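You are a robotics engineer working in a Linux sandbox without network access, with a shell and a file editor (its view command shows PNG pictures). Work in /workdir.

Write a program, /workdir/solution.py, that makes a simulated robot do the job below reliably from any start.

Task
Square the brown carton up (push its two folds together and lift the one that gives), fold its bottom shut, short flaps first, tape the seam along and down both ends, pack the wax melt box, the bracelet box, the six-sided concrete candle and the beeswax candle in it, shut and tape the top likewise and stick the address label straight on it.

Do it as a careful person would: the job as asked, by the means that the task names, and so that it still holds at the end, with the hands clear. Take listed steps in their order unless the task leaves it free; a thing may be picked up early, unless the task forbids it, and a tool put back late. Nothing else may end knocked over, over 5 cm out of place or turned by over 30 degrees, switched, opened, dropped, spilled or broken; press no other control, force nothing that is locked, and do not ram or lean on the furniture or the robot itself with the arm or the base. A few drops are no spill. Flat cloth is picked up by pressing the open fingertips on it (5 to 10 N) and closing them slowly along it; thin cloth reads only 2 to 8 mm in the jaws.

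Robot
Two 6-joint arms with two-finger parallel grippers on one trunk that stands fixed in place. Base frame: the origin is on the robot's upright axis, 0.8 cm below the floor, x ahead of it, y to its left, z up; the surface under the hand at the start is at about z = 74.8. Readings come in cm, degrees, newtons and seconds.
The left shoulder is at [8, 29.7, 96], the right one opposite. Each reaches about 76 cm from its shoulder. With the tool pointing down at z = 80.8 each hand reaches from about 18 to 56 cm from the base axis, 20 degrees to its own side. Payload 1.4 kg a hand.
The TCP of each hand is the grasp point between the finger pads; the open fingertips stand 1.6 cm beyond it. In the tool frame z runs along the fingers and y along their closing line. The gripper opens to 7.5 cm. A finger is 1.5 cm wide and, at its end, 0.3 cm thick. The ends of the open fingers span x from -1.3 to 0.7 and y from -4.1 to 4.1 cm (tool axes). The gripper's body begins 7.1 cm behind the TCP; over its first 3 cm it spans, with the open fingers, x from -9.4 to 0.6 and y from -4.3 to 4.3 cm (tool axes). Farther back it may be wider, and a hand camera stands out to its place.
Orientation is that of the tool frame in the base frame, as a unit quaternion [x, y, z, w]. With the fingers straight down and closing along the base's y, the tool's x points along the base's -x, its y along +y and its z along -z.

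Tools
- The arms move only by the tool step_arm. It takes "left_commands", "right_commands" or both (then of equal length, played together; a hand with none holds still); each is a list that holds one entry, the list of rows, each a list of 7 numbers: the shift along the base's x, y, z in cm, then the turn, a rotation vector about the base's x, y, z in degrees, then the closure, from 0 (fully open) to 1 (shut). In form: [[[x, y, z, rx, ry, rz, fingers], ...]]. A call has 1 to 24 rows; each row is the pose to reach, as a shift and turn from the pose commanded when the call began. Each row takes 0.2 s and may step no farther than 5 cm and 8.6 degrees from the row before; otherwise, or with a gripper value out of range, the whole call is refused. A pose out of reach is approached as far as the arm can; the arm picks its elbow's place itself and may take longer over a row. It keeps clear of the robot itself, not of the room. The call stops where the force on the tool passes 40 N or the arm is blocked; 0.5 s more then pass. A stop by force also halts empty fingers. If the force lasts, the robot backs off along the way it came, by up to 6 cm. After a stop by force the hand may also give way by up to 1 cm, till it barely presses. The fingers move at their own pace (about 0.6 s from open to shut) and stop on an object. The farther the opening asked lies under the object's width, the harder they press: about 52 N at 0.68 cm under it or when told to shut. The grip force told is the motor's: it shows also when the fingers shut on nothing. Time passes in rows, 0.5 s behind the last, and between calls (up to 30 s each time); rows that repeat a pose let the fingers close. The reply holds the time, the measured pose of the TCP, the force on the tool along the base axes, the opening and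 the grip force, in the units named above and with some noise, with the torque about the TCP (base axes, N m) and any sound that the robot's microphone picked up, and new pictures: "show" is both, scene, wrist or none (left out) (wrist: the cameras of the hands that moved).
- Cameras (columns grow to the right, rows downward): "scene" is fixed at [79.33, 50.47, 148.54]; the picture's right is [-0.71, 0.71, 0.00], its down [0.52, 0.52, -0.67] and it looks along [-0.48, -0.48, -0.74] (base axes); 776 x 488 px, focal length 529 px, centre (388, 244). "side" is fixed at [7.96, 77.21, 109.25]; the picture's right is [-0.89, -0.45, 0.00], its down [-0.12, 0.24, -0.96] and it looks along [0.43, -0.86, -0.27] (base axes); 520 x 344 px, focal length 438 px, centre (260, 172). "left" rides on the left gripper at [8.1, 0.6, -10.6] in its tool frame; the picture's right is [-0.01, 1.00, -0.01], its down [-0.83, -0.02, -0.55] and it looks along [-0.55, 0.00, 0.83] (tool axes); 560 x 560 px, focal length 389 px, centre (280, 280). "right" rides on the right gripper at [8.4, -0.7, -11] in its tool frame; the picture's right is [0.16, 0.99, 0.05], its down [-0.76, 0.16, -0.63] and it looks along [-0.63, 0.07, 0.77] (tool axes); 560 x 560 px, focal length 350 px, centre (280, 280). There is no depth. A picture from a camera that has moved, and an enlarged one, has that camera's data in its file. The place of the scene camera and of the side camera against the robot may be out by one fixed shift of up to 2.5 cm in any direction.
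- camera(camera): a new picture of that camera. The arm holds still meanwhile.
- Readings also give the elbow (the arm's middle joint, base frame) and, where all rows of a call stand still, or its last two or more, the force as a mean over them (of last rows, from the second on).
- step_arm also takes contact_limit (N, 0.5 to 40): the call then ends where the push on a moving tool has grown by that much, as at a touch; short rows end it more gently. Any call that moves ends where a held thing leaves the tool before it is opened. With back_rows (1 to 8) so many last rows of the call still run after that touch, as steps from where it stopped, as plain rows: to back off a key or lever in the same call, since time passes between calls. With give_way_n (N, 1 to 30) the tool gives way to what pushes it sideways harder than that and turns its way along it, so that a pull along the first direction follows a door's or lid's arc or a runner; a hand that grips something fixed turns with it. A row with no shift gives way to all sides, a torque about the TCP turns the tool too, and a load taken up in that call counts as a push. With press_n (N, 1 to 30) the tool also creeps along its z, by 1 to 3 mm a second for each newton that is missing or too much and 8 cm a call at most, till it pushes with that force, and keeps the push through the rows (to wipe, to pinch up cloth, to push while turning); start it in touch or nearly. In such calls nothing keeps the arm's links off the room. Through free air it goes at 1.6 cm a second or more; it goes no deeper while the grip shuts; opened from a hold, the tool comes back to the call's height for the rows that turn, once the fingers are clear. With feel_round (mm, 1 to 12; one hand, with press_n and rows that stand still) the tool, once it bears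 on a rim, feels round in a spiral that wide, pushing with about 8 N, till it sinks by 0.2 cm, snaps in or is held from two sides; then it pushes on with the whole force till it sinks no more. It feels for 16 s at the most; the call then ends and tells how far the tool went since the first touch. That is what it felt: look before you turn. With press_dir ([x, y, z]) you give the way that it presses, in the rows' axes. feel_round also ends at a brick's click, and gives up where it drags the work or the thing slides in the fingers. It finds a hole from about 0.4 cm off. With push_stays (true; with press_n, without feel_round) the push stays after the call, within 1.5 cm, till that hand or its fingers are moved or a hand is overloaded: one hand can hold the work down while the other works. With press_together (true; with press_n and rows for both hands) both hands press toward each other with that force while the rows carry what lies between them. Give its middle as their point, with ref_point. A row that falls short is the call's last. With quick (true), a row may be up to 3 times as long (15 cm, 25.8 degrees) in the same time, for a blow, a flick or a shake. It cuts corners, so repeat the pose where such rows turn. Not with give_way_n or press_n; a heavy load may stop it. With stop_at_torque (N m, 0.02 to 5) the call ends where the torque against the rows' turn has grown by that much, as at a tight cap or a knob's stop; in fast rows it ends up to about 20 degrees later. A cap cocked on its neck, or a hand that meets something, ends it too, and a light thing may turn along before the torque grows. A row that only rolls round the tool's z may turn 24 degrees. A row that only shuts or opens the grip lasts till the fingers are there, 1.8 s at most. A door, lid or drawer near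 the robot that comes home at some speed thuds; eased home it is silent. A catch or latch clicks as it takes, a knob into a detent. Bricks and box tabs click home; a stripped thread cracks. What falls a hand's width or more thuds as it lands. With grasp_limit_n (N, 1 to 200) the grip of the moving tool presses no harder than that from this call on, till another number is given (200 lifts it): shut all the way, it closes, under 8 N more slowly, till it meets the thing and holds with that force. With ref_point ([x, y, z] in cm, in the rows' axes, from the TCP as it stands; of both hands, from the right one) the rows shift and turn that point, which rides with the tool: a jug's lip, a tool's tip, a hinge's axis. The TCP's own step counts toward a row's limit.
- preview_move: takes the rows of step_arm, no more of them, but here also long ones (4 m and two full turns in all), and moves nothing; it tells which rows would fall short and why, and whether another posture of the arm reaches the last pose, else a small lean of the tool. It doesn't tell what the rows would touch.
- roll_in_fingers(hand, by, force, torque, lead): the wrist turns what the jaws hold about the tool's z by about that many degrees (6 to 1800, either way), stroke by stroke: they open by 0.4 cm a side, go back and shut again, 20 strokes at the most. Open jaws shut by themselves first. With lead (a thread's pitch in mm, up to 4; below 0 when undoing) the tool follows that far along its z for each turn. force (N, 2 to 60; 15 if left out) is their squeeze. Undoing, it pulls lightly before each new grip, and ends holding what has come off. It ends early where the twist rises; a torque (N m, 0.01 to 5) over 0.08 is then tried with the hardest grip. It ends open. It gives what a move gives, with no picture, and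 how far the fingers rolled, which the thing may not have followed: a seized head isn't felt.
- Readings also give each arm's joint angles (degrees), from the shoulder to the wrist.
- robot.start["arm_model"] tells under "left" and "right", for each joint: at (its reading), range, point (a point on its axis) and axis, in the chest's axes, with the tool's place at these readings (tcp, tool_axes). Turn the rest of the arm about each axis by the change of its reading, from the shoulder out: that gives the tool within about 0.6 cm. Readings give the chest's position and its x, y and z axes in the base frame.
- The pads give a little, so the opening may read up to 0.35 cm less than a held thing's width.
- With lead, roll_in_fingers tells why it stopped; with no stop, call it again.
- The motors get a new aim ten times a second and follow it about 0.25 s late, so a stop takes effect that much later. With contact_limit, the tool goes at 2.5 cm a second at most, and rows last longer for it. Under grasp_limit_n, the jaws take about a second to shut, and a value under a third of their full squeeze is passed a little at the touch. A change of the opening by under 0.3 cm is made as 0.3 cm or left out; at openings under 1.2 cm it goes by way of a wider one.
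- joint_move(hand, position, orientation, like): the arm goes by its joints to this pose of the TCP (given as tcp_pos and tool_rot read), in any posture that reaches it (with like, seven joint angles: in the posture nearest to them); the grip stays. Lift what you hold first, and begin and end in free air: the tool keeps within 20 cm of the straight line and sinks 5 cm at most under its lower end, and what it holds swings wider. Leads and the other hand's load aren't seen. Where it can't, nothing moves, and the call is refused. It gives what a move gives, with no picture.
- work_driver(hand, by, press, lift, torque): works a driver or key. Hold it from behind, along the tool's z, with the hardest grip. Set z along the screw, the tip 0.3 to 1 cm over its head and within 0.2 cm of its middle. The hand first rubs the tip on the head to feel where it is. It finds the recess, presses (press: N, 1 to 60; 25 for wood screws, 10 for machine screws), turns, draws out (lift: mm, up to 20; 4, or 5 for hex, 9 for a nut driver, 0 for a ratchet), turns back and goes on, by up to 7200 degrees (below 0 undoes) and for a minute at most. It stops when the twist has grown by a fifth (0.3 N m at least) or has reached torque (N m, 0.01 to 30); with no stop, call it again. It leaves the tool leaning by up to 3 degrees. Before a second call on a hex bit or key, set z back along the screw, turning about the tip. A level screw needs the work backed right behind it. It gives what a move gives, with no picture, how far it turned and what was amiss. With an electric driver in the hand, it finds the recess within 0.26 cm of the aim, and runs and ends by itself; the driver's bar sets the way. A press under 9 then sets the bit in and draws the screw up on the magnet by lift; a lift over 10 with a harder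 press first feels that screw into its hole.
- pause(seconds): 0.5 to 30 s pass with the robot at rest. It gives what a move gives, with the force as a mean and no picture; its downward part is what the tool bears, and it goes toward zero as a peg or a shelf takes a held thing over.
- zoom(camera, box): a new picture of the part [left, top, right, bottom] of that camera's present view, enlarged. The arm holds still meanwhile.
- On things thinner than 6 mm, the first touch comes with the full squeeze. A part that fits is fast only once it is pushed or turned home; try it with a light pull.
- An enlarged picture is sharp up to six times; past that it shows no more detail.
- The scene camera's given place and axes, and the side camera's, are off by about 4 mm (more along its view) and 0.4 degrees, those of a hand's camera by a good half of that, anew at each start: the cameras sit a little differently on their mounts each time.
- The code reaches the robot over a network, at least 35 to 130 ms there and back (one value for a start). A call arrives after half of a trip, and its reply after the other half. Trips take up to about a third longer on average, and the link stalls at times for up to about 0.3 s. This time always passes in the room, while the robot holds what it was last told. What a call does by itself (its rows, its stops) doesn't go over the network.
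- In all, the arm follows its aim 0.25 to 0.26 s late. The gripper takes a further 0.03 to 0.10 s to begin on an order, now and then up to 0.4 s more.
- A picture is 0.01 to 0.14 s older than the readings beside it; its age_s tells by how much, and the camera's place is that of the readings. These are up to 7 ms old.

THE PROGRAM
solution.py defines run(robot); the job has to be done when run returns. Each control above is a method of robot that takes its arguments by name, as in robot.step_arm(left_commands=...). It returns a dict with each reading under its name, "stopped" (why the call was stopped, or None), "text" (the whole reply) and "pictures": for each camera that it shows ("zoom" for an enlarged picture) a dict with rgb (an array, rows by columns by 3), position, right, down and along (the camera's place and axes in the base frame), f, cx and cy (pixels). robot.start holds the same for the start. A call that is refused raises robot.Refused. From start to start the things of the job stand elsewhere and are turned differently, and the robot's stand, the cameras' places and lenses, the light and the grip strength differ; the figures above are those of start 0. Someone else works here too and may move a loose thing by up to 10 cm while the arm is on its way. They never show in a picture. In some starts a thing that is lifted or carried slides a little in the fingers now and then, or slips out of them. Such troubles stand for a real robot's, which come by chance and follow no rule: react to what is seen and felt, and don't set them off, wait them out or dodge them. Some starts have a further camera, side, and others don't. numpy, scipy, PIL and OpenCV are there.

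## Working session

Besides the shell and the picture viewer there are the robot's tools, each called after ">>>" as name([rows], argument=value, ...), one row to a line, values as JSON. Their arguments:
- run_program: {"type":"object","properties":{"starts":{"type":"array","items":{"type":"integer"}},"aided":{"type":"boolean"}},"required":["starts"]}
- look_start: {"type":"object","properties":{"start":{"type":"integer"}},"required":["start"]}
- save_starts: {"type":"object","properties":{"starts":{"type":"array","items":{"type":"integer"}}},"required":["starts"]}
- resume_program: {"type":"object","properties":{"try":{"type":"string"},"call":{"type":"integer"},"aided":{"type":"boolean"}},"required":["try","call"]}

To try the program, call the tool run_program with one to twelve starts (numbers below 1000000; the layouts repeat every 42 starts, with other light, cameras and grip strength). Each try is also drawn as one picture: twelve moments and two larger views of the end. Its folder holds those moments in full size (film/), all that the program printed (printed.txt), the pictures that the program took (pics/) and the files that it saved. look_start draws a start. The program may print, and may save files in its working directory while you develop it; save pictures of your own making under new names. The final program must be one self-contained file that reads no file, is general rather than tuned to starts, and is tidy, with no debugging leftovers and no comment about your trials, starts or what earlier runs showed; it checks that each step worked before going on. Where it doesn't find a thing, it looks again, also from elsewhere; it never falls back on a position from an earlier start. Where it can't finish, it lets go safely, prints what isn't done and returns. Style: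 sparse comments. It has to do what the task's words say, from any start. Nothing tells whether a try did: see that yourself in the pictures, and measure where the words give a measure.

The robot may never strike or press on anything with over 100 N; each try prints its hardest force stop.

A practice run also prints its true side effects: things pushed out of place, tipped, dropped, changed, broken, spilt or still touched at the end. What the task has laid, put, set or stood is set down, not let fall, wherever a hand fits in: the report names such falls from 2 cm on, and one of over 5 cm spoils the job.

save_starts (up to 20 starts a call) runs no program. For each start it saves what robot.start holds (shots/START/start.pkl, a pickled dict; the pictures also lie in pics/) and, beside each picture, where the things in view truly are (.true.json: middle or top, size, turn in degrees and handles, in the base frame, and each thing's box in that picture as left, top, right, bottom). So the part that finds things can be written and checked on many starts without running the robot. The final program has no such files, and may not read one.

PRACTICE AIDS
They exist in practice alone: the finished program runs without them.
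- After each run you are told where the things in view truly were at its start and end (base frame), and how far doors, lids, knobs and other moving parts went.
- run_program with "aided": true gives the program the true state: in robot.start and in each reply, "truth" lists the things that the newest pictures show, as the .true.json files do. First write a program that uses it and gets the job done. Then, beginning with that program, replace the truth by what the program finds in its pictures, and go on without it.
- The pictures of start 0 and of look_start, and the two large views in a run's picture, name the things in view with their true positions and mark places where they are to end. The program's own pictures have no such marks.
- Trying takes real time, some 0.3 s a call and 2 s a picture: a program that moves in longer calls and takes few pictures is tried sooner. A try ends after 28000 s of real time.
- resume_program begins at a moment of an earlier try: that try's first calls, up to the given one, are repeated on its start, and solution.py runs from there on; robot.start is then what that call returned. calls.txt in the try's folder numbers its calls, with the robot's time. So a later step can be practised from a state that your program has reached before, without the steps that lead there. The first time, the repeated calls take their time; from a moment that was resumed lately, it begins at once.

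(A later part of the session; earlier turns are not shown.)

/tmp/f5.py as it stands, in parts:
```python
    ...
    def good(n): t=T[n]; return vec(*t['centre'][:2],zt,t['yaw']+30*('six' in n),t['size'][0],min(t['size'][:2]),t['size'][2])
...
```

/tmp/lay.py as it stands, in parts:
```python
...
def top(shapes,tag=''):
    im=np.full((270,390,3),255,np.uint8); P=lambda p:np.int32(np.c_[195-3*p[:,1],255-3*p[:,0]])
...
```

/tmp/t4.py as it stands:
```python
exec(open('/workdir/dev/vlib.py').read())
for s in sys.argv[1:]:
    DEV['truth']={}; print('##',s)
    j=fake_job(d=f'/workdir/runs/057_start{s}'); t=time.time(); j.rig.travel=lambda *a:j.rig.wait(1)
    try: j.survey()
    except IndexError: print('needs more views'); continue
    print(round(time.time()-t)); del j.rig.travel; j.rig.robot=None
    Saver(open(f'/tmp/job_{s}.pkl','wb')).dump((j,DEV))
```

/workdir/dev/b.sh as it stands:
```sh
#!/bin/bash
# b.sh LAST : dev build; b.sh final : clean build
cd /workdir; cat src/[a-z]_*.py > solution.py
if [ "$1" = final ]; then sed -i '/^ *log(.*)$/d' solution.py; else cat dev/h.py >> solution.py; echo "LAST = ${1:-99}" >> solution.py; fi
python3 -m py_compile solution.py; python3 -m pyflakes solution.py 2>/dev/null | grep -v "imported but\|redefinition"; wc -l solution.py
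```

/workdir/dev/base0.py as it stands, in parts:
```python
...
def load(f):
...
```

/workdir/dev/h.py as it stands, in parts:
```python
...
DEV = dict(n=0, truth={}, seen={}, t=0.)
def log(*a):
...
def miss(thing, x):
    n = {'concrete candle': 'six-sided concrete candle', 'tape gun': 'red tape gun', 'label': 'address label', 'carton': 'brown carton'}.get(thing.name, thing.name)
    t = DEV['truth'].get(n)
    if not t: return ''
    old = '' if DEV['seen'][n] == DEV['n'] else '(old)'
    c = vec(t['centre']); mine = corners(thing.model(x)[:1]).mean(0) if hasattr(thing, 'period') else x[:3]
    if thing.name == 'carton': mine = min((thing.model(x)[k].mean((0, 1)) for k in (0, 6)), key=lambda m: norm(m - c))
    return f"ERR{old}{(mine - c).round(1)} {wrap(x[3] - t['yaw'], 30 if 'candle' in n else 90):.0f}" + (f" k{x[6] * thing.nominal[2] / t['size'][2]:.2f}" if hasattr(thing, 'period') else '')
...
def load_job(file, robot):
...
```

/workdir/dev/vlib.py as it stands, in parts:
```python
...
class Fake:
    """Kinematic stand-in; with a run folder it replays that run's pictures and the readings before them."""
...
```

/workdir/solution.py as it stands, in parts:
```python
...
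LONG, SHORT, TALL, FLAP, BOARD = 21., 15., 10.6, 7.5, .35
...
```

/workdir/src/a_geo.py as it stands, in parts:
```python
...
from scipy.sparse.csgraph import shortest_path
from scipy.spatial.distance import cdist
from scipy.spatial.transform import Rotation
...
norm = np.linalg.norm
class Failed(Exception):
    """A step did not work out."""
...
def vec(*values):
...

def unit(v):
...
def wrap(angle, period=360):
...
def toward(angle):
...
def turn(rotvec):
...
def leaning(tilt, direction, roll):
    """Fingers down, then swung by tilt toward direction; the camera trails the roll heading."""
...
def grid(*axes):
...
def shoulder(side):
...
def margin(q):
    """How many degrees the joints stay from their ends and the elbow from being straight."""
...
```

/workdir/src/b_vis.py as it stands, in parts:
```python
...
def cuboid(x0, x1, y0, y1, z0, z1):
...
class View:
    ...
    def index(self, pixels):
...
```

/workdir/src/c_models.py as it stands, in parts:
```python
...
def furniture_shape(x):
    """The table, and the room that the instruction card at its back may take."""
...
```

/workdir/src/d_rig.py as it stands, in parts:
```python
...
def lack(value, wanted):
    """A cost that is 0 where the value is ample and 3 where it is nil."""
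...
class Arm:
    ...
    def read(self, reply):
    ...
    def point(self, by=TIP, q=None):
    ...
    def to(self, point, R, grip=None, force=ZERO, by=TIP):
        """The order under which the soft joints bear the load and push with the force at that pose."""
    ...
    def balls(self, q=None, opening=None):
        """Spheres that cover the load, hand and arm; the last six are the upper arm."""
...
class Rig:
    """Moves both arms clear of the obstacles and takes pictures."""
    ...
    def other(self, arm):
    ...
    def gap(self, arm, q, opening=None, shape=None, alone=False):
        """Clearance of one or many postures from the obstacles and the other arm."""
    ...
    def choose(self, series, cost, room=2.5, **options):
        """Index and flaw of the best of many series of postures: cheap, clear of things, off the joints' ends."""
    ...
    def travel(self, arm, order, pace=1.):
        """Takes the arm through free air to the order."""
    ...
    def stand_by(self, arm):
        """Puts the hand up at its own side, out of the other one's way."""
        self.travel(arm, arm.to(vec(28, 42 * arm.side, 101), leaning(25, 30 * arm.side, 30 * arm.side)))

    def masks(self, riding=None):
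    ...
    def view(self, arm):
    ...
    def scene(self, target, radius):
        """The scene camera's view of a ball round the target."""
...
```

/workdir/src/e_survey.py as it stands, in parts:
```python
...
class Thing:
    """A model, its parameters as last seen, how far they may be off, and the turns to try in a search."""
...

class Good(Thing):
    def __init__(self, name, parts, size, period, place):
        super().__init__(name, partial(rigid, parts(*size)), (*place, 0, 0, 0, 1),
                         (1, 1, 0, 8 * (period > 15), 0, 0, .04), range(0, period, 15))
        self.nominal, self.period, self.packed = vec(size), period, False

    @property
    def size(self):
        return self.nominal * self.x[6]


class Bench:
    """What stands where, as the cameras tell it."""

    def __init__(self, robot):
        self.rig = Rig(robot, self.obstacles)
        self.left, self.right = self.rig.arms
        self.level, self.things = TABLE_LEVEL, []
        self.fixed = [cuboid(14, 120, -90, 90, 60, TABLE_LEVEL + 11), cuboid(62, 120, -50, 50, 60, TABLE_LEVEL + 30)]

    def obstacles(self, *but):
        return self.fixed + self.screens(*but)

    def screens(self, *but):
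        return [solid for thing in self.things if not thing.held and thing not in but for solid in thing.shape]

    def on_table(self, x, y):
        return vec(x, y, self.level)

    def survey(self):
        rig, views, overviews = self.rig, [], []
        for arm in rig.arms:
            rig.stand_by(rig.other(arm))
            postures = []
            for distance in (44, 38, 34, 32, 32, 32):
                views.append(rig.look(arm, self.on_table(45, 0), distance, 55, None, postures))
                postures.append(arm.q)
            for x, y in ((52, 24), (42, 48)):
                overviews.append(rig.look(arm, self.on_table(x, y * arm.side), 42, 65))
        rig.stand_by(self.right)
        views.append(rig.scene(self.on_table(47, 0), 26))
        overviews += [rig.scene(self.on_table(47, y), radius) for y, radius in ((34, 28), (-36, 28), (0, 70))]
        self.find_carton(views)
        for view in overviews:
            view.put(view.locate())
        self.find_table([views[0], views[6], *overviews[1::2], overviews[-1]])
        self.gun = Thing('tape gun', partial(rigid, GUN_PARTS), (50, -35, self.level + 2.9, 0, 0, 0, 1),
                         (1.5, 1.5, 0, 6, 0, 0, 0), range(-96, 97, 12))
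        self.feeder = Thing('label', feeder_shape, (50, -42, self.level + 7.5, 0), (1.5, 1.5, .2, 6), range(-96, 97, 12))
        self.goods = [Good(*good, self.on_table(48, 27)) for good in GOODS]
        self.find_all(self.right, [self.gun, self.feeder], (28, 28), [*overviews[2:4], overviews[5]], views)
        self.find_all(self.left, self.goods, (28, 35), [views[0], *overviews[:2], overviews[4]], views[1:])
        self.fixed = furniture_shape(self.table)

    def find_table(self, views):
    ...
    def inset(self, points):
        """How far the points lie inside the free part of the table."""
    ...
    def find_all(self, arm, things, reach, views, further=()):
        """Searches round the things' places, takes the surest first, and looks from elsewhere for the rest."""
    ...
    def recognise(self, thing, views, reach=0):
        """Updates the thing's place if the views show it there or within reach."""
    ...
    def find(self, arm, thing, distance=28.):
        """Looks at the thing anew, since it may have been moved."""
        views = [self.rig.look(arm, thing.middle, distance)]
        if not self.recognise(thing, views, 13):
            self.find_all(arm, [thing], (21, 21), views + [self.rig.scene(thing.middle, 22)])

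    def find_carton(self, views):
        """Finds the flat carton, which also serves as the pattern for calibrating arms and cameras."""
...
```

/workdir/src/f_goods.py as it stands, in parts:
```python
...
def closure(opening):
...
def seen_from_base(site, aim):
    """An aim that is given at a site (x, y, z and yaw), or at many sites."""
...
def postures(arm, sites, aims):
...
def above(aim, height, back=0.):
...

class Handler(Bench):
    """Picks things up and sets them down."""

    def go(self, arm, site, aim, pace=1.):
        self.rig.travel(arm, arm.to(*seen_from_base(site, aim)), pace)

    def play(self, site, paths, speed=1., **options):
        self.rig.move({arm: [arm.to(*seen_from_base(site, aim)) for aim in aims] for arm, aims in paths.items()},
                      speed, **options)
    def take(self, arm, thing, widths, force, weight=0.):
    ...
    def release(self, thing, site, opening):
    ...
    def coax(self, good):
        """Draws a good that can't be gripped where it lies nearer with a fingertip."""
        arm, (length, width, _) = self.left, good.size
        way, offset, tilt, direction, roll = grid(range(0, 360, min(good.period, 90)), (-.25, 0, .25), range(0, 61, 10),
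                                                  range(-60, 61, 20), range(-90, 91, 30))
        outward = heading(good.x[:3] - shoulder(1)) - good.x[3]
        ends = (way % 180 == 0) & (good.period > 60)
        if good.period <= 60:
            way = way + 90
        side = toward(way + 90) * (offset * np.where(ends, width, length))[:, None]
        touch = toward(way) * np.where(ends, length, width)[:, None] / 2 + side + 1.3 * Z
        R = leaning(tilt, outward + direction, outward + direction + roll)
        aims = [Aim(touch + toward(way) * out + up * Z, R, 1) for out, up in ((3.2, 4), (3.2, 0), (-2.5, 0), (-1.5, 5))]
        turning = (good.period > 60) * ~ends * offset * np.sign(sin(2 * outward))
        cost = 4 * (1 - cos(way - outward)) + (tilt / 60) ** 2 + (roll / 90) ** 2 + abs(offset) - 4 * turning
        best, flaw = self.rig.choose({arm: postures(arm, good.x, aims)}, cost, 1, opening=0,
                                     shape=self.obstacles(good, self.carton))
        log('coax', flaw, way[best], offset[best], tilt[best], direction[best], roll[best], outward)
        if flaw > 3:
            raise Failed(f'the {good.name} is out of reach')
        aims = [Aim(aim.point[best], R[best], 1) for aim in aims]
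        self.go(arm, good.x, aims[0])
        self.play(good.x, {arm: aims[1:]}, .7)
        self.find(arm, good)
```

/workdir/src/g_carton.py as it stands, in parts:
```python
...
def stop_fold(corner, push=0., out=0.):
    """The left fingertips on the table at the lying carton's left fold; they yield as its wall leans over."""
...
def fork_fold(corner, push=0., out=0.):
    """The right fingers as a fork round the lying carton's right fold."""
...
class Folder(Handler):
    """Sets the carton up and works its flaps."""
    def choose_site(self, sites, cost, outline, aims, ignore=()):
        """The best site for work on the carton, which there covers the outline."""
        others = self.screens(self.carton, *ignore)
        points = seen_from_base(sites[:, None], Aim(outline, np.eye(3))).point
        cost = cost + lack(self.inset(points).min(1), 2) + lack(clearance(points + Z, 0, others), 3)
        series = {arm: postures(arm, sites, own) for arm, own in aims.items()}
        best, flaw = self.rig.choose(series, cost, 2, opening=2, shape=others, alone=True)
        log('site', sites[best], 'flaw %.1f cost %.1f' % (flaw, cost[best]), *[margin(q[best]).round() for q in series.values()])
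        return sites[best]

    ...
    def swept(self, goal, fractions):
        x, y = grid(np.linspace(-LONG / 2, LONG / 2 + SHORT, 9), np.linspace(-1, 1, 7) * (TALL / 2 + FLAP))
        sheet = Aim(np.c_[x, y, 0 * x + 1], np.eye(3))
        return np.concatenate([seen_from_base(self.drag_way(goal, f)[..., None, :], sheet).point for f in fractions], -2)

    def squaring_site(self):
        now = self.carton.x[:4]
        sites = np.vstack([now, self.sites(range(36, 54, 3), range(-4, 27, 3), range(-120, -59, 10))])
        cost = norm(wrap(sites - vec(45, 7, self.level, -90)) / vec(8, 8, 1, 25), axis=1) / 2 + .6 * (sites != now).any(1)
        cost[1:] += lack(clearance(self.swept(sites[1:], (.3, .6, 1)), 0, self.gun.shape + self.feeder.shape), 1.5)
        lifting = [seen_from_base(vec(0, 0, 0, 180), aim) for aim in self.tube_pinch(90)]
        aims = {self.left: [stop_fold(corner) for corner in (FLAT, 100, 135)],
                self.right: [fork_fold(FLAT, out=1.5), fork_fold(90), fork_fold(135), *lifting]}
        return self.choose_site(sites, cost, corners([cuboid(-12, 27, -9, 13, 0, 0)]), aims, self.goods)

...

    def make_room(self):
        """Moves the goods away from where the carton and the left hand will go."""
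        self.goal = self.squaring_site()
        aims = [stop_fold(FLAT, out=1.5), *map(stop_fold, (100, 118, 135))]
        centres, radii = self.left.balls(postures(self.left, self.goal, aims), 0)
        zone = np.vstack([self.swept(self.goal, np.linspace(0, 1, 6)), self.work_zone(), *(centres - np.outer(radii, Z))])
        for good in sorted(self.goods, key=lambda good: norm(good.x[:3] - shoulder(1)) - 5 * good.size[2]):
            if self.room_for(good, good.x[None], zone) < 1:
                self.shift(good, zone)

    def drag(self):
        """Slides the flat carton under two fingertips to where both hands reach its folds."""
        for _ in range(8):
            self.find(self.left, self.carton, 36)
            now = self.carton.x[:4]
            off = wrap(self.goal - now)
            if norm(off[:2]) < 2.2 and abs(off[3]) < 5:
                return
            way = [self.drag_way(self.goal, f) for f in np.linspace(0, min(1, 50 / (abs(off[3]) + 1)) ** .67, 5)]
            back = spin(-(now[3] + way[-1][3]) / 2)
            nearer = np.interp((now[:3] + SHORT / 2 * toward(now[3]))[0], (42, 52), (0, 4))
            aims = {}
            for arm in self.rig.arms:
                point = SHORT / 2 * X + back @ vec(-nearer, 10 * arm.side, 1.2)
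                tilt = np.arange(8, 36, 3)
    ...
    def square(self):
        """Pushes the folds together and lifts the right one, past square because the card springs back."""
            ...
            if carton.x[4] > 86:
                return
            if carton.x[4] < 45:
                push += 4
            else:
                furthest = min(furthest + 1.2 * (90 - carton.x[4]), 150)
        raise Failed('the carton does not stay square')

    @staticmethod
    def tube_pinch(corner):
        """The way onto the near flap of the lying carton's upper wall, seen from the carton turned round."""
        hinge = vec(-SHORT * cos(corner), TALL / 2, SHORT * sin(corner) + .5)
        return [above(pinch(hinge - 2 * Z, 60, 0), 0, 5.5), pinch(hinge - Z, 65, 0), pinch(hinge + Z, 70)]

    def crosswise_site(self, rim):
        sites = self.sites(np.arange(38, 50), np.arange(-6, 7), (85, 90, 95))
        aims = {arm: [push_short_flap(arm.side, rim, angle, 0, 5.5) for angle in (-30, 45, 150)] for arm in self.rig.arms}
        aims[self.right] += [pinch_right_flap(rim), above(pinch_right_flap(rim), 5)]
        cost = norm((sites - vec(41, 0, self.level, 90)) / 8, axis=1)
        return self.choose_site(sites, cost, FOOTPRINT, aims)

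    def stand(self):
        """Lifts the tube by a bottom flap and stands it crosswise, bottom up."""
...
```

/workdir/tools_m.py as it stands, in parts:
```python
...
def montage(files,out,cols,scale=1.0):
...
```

```bash
cd /workdir && cat > /tmp/t5.py <<'E'
__name__='x'
exec(open('/tmp/lay.py').read())
def kin(s):
    f=Fake(start=pickle.load(open(f'/workdir/runs/057_start{s}/start.pkl','rb'))); j=load_job(f'/tmp/job_{s}.pkl',f); j.rig.robot=f; f.rig=j.rig
    return j
Bench.recognise=lambda *a,**k:True
Rig.view=lambda *a:None
_take=Handler.take
Handler.take=lambda s,arm,th,w,*a:_take(s,arm,th,(-1,9),*a)
_coax=Handler.coax
def coax(s,g): _coax(s,g); g.x[:3]-=4*unit((g.x[:3]-shoulder(1))*[1,1,0])
Handler.coax=coax
def wt(s): s.carton.x[4]=90
Folder.watch_tube=wt
_sb=Rig.stand_by
ims=[]
for s in sys.argv[1:]:
    j=kin(s); print('##',s,j.carton.x); t=time.time(); t0=DEV['t']
    S=[(j.screens(),(190,190,190)),(j.fixed,(0,0,0))]
    try:
        j.make_room()
        def sb(r,arm):
            j.carton.x[:4]=j.goal; _sb(r,arm)
        Rig.stand_by=sb
        j.drag(); Rig.stand_by=_sb; S+=[(j.screens(),(200,0,0))]; j.square(); j.stand(); S+=[(j.carton.shape,(0,0,255))]
    except Failed as e: print('FAILED',e,[f.name for f in traceback.extract_tb(e.__traceback__)])
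    Rig.stand_by=_sb
    print(round(time.time()-t),round(DEV['t']-t0)); ims.append(top(S,s))
montage(ims,'/workdir/view/a.png',3,1)
E
python3 /tmp/t5.py 3 4 6 7 9 12 15 16 19 2>&1 | uniq | cut -c1-150
```

```text
## 3 [ 47.37  -0.43  75.11 -70.92   2.1 ]
40 site [ 42.    11.    75.11 -90.  ] flaw 4.8 cost 4.7 [50. 39. 31.] [53. 45.  7. 15. 23. 22.]
40 shift concrete candle [52.   43.   75.11 30.  ] flaw 0.0 price 0.9 [40. 30. 27. 17.] [ 0.  0. -1.]
40 shift bracelet box [ 58.    32.5   75.11 105.  ] flaw 0.0 price 1.3 [10. 10. 17. 16.] [-0.17 -0.   -0.98]
40 site [41.   -5.   75.11 85.  ] flaw 0.6 cost 3.0 [35. 31. 34.] [33. 32. 38. 21.  5.]
1 107
## 4 [ 32.47  -1.16  73.52 -21.33   2.1 ]
41 site [ 42.    11.    73.52 -90.  ] flaw 0.0 cost 0.9 [50. 39. 31.] [52. 47. 16. 13. 21. 20.]
41 shift beeswax candle [32.5  49.   73.52 60.  ] flaw 0.0 price 0.4 [18. 18. 30. 30.] [ 0.  0. -1.]
41 shift bracelet box [43.   43.   73.52 90.  ] flaw 0.0 price 0.2 [47. 38. 44. 35.] [ 0.  0. -1.]
41 shift wax melt box [55.   43.   73.52 90.  ] flaw 0.0 price 1.1 [18. 11. 23. 16.] [ 0.17  0.   -0.98]
41 site [39.    0.   73.52 90.  ] flaw 0.0 cost 0.2 [38. 36. 40.] [40. 38. 42. 27. 13.]
1 127
## 6 [ 53.25  17.78  74.29 -99.9    2.1 ]
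40 site [ 45.     5.    74.29 -90.  ] flaw 7.4 cost 6.7 [46. 35. 34.] [48. 42. 25.  2. 10.  9.]
40 site [43.   -6.   74.29 85.  ] flaw 0.2 cost 3.1 [31. 26. 29.] [36. 36. 43. 23.  8.]
1 76
## 7 [ 41.45  -6.46  73.41 -97.11   2.1 ]
40 site [  45.      8.     73.41 -100.  ] flaw 0.0 cost 0.8 [37. 28. 13.] [43. 53. 16. 20. 28. 27.]
40 shift beeswax candle [37.   25.   73.41 15.  ] flaw 0.0 price 0.6 [46. 35. 40. 37.] [ 0.  0. -1.]
40 shift wax melt box [ 31.    40.    73.41 105.  ] flaw 0.0 price 1.2 [40. 31. 17. 21.] [ 0.09  0.   -1.  ]
40 shift bracelet box [53.5  38.5  73.41 90.  ] flaw 0.0 price 1.7 [29. 23. 35. 27.] [ 0.26  0.   -0.97]
40 site [38.   -1.   73.41 90.  ] flaw 0.1 cost 0.4 [41. 39. 42.] [35. 33. 38. 22.  8.]
2 125
## 9 [ 42.67   6.78  74.63 -70.39   2.1 ]
40 site [ 39.    14.    74.63 -90.  ] flaw 1.2 cost 1.2 [47. 36. 25.] [42. 50. 20. 19. 22. 21.]
40 shift beeswax candle [38.5  47.5  74.63 15.  ] flaw 0.0 price 0.0 [11. 11. 22. 22.] [ 0.    0.09 -1.  ]
40 shift concrete candle [28.   49.   74.63 45.  ] flaw 0.0 price 0.7 [36. 37. 32. 37.] [ 0.  0. -1.]
40 shift wax melt box [ 50.5   46.    74.63 120.  ] flaw 0.0 price 0.9 [18. 15. 22. 21.] [-0.77  0.   -0.64]
40 site [39.    0.   74.63 90.  ] flaw 0.0 cost 0.2 [34. 32. 37.] [39. 37. 41. 27. 11.]
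1 129
## 12 [  50.82   17.15   73.75 -124.32    2.1 ]
40 site [  39.     17.     73.75 -100.  ] flaw 1.5 cost 4.7 [34. 19.  3.] [26. 49. 17. 15. 19. 18.]
40 site [39.    0.   73.75 90.  ] flaw 0.0 cost 0.2 [36. 34. 38.] [38. 37. 41. 27. 12.]
1 76
## 15 [ 51.49  15.08  73.81 -73.01   2.1 ]
40 site [ 45.     8.    73.81 -90.  ] flaw 3.1 cost 3.5 [46. 38. 31.] [47. 40.  9.  8. 17. 16.]
40 shift bracelet box [ 35.5   52.    73.81 135.  ] flaw 0.0 price 0.0 [32. 23. 39. 38.] [-0.09  0.   -1.  ]
40 shift concrete candle [44.5  40.   73.81 45.  ] flaw 0.0 price 0.6 [24. 19. 26. 29.] [ 0.57  0.   -0.82]
40 site [43.   -5.   73.81 85.  ] flaw 2.6 cost 4.3 [33. 29. 32.] [34. 34. 39. 20.  1.]
1 113
## 16 [ 39.73   3.53  74.59 -77.19   2.1 ]
40 site [ 42.    11.    74.59 -90.  ] flaw 0.0 cost 0.9 [49. 39. 31.] [53. 48. 13. 14. 22. 21.]
40 shift beeswax candle [41.5  41.5  74.59 15.  ] flaw 0.0 price 0.0 [23. 23. 30. 30.] [ 0.  0. -1.]
40 shift bracelet box [34.   29.5  74.59 75.  ] flaw 0.0 price 0.7 [40. 31. 23. 27.] [ 0.09  0.   -1.  ]
40 shift concrete candle [ 31.    43.    74.59 330.  ] flaw 0.0 price 0.7 [27. 22. 10. 15.] [ 0.57  0.   -0.82]
40 site [39.   -1.   74.59 90.  ] flaw 0.0 cost 0.3 [37. 35. 38.] [39. 38. 43. 27.  9.]
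1 130
## 19 [  44.25    4.12   73.65 -123.09    2.1 ]
40 site [  42.      8.     73.65 -100.  ] flaw 0.0 cost 0.9 [37. 29. 14.] [31. 48. 37. 19. 25. 25.]
40 shift wax melt box [ 38.5   43.    73.65 120.  ] flaw 0.0 price 0.2 [22. 26. 36. 36.] [ 0.  0. -1.]
40 shift bracelet box [ 28.    38.5   73.65 120.  ] flaw 0.0 price 1.2 [18. 18. 14. 18.] [ 0.09 -0.   -1.  ]
40 site [39.    0.   73.65 90.  ] flaw 0.0 cost 0.2 [36. 34. 38.] [38. 36. 40. 26. 10.]
1 108
```

View /workdir/view/a.png

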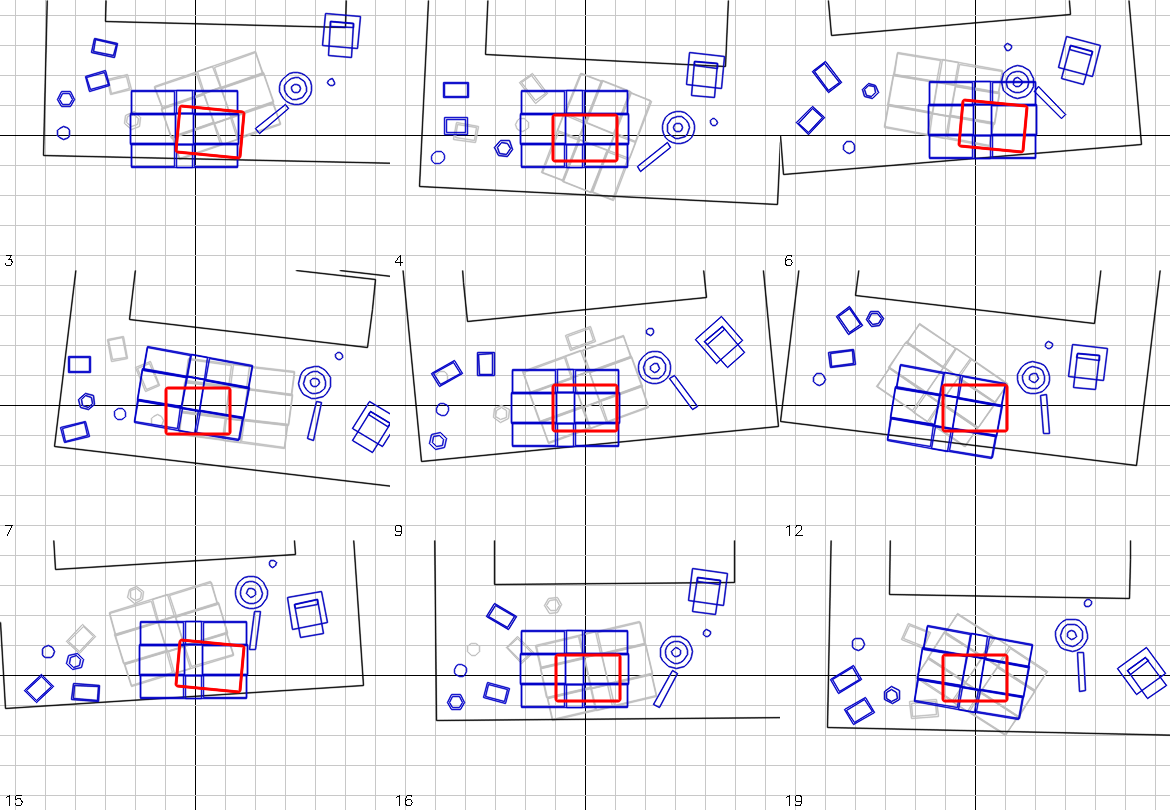

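```bash
cd /workdir && cat > dev/ed.py <<'E'
import glob
def _f(k): return glob.glob(f'/workdir/src/{k}_*.py')[0] if len(k)==1 else k
def sub(k,a,b,n=1):
    f=_f(k); s=open(f).read(); assert a in s,(f,a); open(f,'w').write(s.replace(a,b,n))
def cut(k,a,b,new):
    """replace from a up to (not including) b; b=None: to the end"""
    f=_f(k); s=open(f).read(); i=s.index(a); j=s.index(b,i+1) if b else len(s); open(f,'w').write(s[:i]+new+s[j:])
E
python3 - <<'E'
exec(open('/workdir/dev/ed.py').read())
sub('a','from scipy.spatial.distance','from scipy.spatial import KDTree\nfrom scipy.spatial.distance')
cut('e','class Good(Thing):','class Bench:','''class Good(Thing):
    """One of the things to pack. Like the gun, it is gripped across its y axis; discs cover it from above."""

    side, squeeze, weight, tilt, foot = 1, 14, 0., -5, 0.

    def __init__(self, name, parts, size, period, place):
        super().__init__(name, partial(rigid, parts(*size)), (*place, 0, 0, 0, 1),
                         (1, 1, 0, 8 * (period > 15), 0, 0, .04), range(0, period, 15))
        self.nominal, self.period, self.packed = vec(size), period, False

    length = property(lambda self: self.nominal[0] * self.x[6])
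    width = property(lambda self: self.nominal[1] * self.x[6])
    height = property(lambda self: self.nominal[2] * self.x[6])
    hold = property(lambda self: (.75 * self.height - .3) * Z)

    @property
    def discs(self):
        if self.period < 180:
            return vec([(0, 0, self.length / 2)])
        return vec([(end * self.length / 4, 0, .62 * self.width) for end in (-1, 1)])


class Gun(Thing):
    side, squeeze, weight, tilt, foot = -1, 200, 4., 43, 2.9
    period, width, height, hold = 360, 2., 5.7, vec(-5.1, -1.9, -1.2)
    discs = vec((-14, -1.9, 2), (-10, -1.9, 2.5), (-5, -1.9, 2.5), (3.7, .9, 5.4), (9, -3, 3), (13.5, -4, 2.5))

    def __init__(self, place):
        super().__init__('tape gun', partial(rigid, GUN_PARTS), (*place + self.foot * Z, 0, 0, 0, 1),
                         (1.5, 1.5, 0, 6, 0, 0, 0), range(-108, 109, 12))


''')
cut('e',"        self.gun = Thing('tape gun'","        self.feeder =","        self.gun = Gun(self.on_table(50, -35))\n")
sub('e',"        self.fixed = furniture_shape(self.table)\n","        self.fixed, self.gun_home = furniture_shape(self.table), self.gun.x[:4].copy()\n")
sub('e',"""            self.find_all(arm, [thing], (21, 21), views + [self.rig.scene(thing.middle, 22)])
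""","""            self.find_all(arm, [thing], (21, 21), views + [self.rig.scene(thing.middle, 22)])
        return views
""")
cut('f','    @staticmethod\n    def grasp(','    def coax(','''    def arm_for(self, item):
        return self.left if item.side > 0 else self.right

    def pick(self, item, plan):
        """Lifts the item by the grasp that the plan returns first."""
        arm = self.arm_for(item)
        for _ in range(8):
            views = self.find(arm, item)
            chosen, planned = plan(), item.x
            if chosen is None:
                continue
            grasp = chosen[0]
            self.go(arm, item.x, above(grasp, 5.5)._replace(grip=closure(max(item.width + 2, 5))))
            views.append(self.rig.view(arm))
            if self.recognise(item, views[-1:]) and norm(item.x[:2] - planned[:2]) < 1:
                self.recognise(item, views)
                self.play(item.x, {arm: [above(grasp, 3.5), grasp]}, contact_limit=22)
                self.take(arm, item, item.width + vec(-.7, .6), item.squeeze, item.weight)
                self.play(item.x, {arm: [above(grasp, 6)]}, 1.5)
                return chosen
        raise Failed(f'the {item.name} could not be picked up')

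    def put(self, item, site, grasp):
        arm = item.held
        self.go(arm, site, above(grasp, 5), .7)
        self.play(site, {arm: [above(grasp, .1)]})
        self.release(item, site, max(item.width + 2, 5))
        self.play(site, {arm: [above(grasp, 5.5)]}, 2)

    def room_for(self, item, sites, zone):
        """The gap between the item, at each of the sites, and those points of the zone that are low enough."""
        low = zone[zone[:, 2] < self.level + item.height + 1, :2]
        centres = seen_from_base(sites[..., None, :], Aim(item.discs, np.eye(3))).point[..., :2]
        return (KDTree(low).query(centres)[0] - item.discs[:, 2]).min(-1)

    def awkward(self, item, sites):
        """How hard it is to take the item from the sites in the grasp that the work with it needs."""
        roll = np.arange(0, 360, max(item.period, 60))
        flaws = lack(margin(postures(self.arm_for(item), sites, [grasp_on(item, item.tilt, r) for r in roll])), 15)
        return np.minimum(flaws.min(-1), 3 + 9 * (item is self.gun)) + np.minimum(flaws, 3).mean(-1) / 5

    def plan_shift(self, item, zone):
        """A grasp, the grasp as it sets the item down, and a handy site outside the zone."""
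        arm, others = self.arm_for(item), self.screens(item, self.carton)
        sites = np.stack(grid(range(22, 68, 2), item.side * np.arange(10, 70, 2), [self.level + item.foot], range(0, 360, 15)), -1)
        centres = seen_from_base(sites[:, None], Aim(item.discs, np.eye(3))).point
        price = (2 * lack(self.room_for(item, sites, zone), 3) + 2 * lack(self.room_for(item, sites, dots(others)), 5)
                 + 4 * lack((self.inset(centres) - item.discs[:, 2]).min(1), 2) + self.awkward(item, sites) / 2)
        handy = np.argsort(price + self.rig.random.uniform(0, .8, len(price)))[:400]
        roll, tilt, cant = grid(range(0, 360, item.period), range(-15, 56, 5), (-10, 0, 10) if item.period == 180 else [0])
        up = grasp_on(item, tilt, roll, cant)
        q = postures(arm, item.x, [up, above(up, 6)])
        cost = ((tilt - item.tilt) / 50) ** 2 + abs(cant) / 10
        easy = np.argsort(cost + lack(margin(q).min(1), 10) + lack(self.rig.gap(arm, q, 7, others).min(1), 1))[:12]
        k, g = (values.astype(int) for values in grid(handy, easy))
        down = grasp_on(item, tilt[g], roll[g])
        q = np.concatenate([q[g], postures(arm, sites[k], [down, above(down, 5.5)])], 1)
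        cost = cost[g] + price[k] + norm(q[:, 0] - q[:, 2], axis=1) / 300
        best, flaw = self.rig.choose({arm: q}, cost, 1, opening=7, shape=others + self.fixed[1:])
        k, g = k[best], g[best]
        log('shift', item.name, sites[k], 'flaw %.1f price %.1f' % (flaw, price[k]), margin(q[best]).round(), tilt[g], cant[g])
        if flaw > 2.5 and item is not self.gun:
            return self.coax(item)
        return grasp_on(item, tilt[g], roll[g], cant[g]), grasp_on(item, tilt[g], roll[g]), sites[k]

    def shift(self, item, zone):
        _, down, site = self.pick(item, lambda: self.plan_shift(item, zone))
        self.put(item, site, down)

''')
sub('f','''class Handler(Bench):''','''def grasp_on(item, tilt, roll, cant=0.):
    return Aim(item.hold, turn(vec(cant)[..., None] * toward(roll)) @ leaning(tilt, roll, roll), by=PAD)


def dots(shape):
    """Points round the solids' ends."""
    return np.vstack([np.linspace(solid, np.roll(solid, 1, 1), 5).reshape(-1, 3) for solid in shape])


class Handler(Bench):''')
sub('f',"arm, (length, width, _) = self.left, good.size","arm, length, width = self.left, good.length, good.width")
sub('f',"""        self.play(good.x, {arm: aims[1:]}, .7)
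        self.find(arm, good)
""","""        self.play(good.x, {arm: aims[1:]}, .7)
""")
cut('g','    def squaring_site(','    def drag(','''    def make_room(self):
        """Chooses where to square the carton, and moves what lies where it or the hands will go."""
        now = self.carton.x[:4]
        sites = np.vstack([now, self.sites(range(36, 54, 2), range(-4, 21, 2), range(-110, -69, 10))])
        cost = norm(wrap(sites - vec(43, 8, self.level, -90)) / vec(8, 8, 1, 25), axis=1) / 2 + .6 * (sites != now).any(1)
        aims = {self.left: [stop_fold(FLAT, out=1.5), *map(stop_fold, (100, 118, 135))],
                self.right: [fork_fold(FLAT, out=1.5), fork_fold(90), fork_fold(135)]}
        aims[self.right] += [seen_from_base(vec(0, 0, 0, 180), aim) for aim in self.tube_pinch(90)]
        self.goal = self.choose_site(sites, cost, dots([cuboid(-12, 27, -9, 13, 0, 0)]), aims, [*self.goods, self.gun])
        zone = [self.swept(self.goal, np.linspace(.4, 1, 4)), self.work_zone()]
        for arm, own in aims.items():
            centres, radii = arm.balls(postures(arm, self.goal, own), 2)
            zone += [(centres + np.outer(radii, unit(out - Z))).reshape(-1, 3) for out in (X, Y, -X, -Y)]
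        zone = np.vstack(zone)
        for item in [*sorted(self.goods, key=lambda good: norm(good.x[:3] - shoulder(1)) - 5 * good.height), self.gun]:
            if self.room_for(item, item.x, zone) < 1:
                self.rig.stand_by(self.rig.other(self.arm_for(item)))
                self.shift(item, zone)

    def work_zone(self):
        points = np.stack(grid(range(28, 65), range(-20, 19), [self.level]), -1)
        return points[norm(points - self.on_table(46, -1), 3, axis=1) < 18]

''')
sub('g',"np.arange(-6, 7), (85, 90, 95))","np.arange(-6, 7), range(65, 96, 5))")
sub('g',"vec(41, 0, self.level, 90)) / 8,","vec(41, 0, self.level, 90)) / vec(8, 8, 1, 25),")
sub('g',"cost = cost + lack(self.inset(points).min(1), 2)","cost = cost + 2 * lack(self.inset(points).min(1), 2.5)")
sub('d','''        self.travel(arm, arm.to(vec(28, 42 * arm.side, 101), leaning(25, 30 * arm.side, 30 * arm.side)))
''','''        order = arm.to(vec(28, 42 * arm.side, 101), leaning(25, 30 * arm.side, 30 * arm.side))
        if norm(order.p - arm.order.p) > 2:
            self.travel(arm, order)
''')
E
python3 /tmp/t5.py 3 4 6 7 9 12 15 16 19 2>&1 | uniq | cut -c1-150 | grep -v "flaw 0.[0-2] [a-z]* [01]\."
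```

```text
## 3 [ 47.37  -0.43  75.11 -70.92   2.1 ]
Traceback (most recent call last):
  File "/tmp/t5.py", line 21, in <module>
    j.make_room()
    ~~~~~~~~~~~^^
  File "/workdir/src/g_carton.py", line 87, in make_room
    if self.room_for(item, item.x, zone) < 1:
       ~~~~~~~~~~~~~^^^^^^^^^^^^^^^^^^^^
  File "/workdir/src/f_goods.py", line 93, in room_for
    low = zone[zone[:, 2] < self.level + item.height + 1, :2]
                                         ^^^^^^^^^^^
AttributeError: 'Thing' object has no attribute 'height'
```

View /workdir/view/a.png

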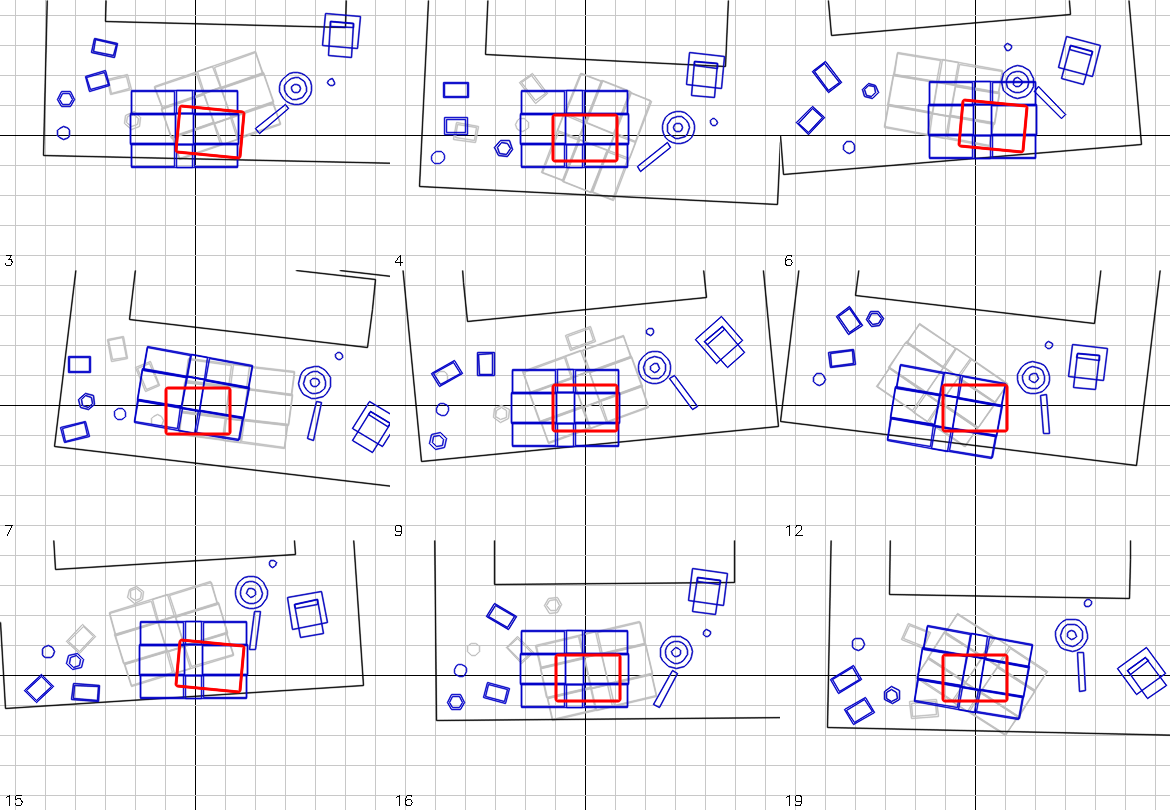

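```bash
cd /workdir && python3 - <<'E'
exec(open('/workdir/dev/ed.py').read())
sub('g',"self.shift(item, zone)","self.shift(item, np.vstack([zone, self.swept(self.goal, (0, .2))]))")
sub('g',"np.linspace(-LONG / 2, LONG / 2 + SHORT, 9), np.linspace(-1, 1, 7)","np.linspace(-LONG / 2, LONG / 2 + SHORT, 15), np.linspace(-1, 1, 11)")
E
(python3 /tmp/t4.py 3 4 6 7 > /tmp/o1 2>&1 & python3 /tmp/t4.py 9 12 15 16 19 > /tmp/o2 2>&1; wait); python3 /tmp/t5.py 3 4 6 7 9 12 15 16 19 2>&1 | uniq | cut -c1-150 | grep -v "flaw 0.[0-2] [a-z]* [01]\."
```

```text
## 3 [ 47.37  -0.43  75.11 -70.92   2.1 ]
Traceback (most recent call last):
  File "/tmp/t5.py", line 21, in <module>
    j.make_room()
    ~~~~~~~~~~~^^
  File "/workdir/src/g_carton.py", line 87, in make_room
    if self.room_for(item, item.x, zone) < 1:
       ~~~~~~~~~~~~~^^^^^^^^^^^^^^^^^^^^
  File "/workdir/src/f_goods.py", line 93, in room_for
    low = zone[zone[:, 2] < self.level + item.height + 1, :2]
                                         ^^^^^^^^^^^
AttributeError: 'Thing' object has no attribute 'height'
```

```bash
cd /workdir && tail -n 6 /tmp/o1 /tmp/o2 | cut -c1-150
```

```text
==> /tmp/o1 <==
    log(thing.name, round(result.evidence, 2), result.x, miss(thing, result.x))
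                                                         ~~~~^^^^^^^^^^^^^^^^^
  File "/workdir/dev/h.py", line 22, in miss
    return f"ERR{old}{(mine - c).round(1)} {wrap(x[3] - t['yaw'], 30 if 'candle' in n else 90):.0f}" + (f" k{x[6] * thing.nominal[2] / t['size'][2]:.2
                                                                                                                    ^^^^^^^^^^^^^
AttributeError: 'Gun' object has no attribute 'nominal'

==> /tmp/o2 <==
    log(thing.name, round(result.evidence, 2), result.x, miss(thing, result.x))
                                                         ~~~~^^^^^^^^^^^^^^^^^
  File "/workdir/dev/h.py", line 22, in miss
    return f"ERR{old}{(mine - c).round(1)} {wrap(x[3] - t['yaw'], 30 if 'candle' in n else 90):.0f}" + (f" k{x[6] * thing.nominal[2] / t['size'][2]:.2
                                                                                                                    ^^^^^^^^^^^^^
AttributeError: 'Gun' object has no attribute 'nominal'
```

```bash
cd /workdir && sed -i "s/hasattr(thing, 'period')/hasattr(thing, 'nominal')/g" dev/h.py; (python3 /tmp/t4.py 3 4 6 7 > /tmp/o1 2>&1 & python3 /tmp/t4.py 9 12 15 16 19 > /tmp/o2 2>&1; wait); python3 /tmp/t5.py 3 4 6 7 9 12 15 16 19 2>&1 | uniq | cut -c1-150 | grep -v "flaw 0.[0-2] [a-z]* [01]\."
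```

```text
## 3 [ 47.37  -0.43  75.11 -70.92   2.1 ]
2 136
## 4 [ 32.47  -1.16  73.52 -21.33   2.1 ]
2 129
## 6 [ 53.25  17.78  74.29 -99.9    2.1 ]
40 site [ 46.     6.    74.29 -90.  ] flaw 0.8 cost 0.8 [42. 35. 36. 30.] [47. 41. 15.  5. 13. 12.]
40 site [46.   -6.   74.29 75.  ] flaw 0.8 cost 1.4 [15. 14. 24.] [41. 38. 39. 27.  5.]
2 122
## 7 [ 41.45  -6.46  73.41 -97.11   2.1 ]
2 130
## 9 [ 42.67   6.78  74.63 -70.39   2.1 ]
2 128
## 12 [  50.82   17.15   73.75 -124.32    2.1 ]
1 99
## 15 [ 51.49  15.08  73.81 -73.01   2.1 ]
40 site [ 46.     6.    73.81 -90.  ] flaw 0.7 cost 0.8 [45. 38. 38. 33.] [43. 37. 11.  5. 13. 12.]
40 site [47.   -6.   73.81 70.  ] flaw 1.5 cost 1.8 [ 6.  8. 24.] [41. 35. 34. 26.  4.]
1 97
## 16 [ 39.73   3.53  74.59 -77.19   2.1 ]
2 143
## 19 [  44.25    4.12   73.65 -123.09    2.1 ]
1 112
```

```bash
cd /workdir && dev/b.sh; cp /tmp/lay.py /tmp/t4.py /tmp/t5.py dev/ 2>/dev/null
```

```text
1427 solution.py
```

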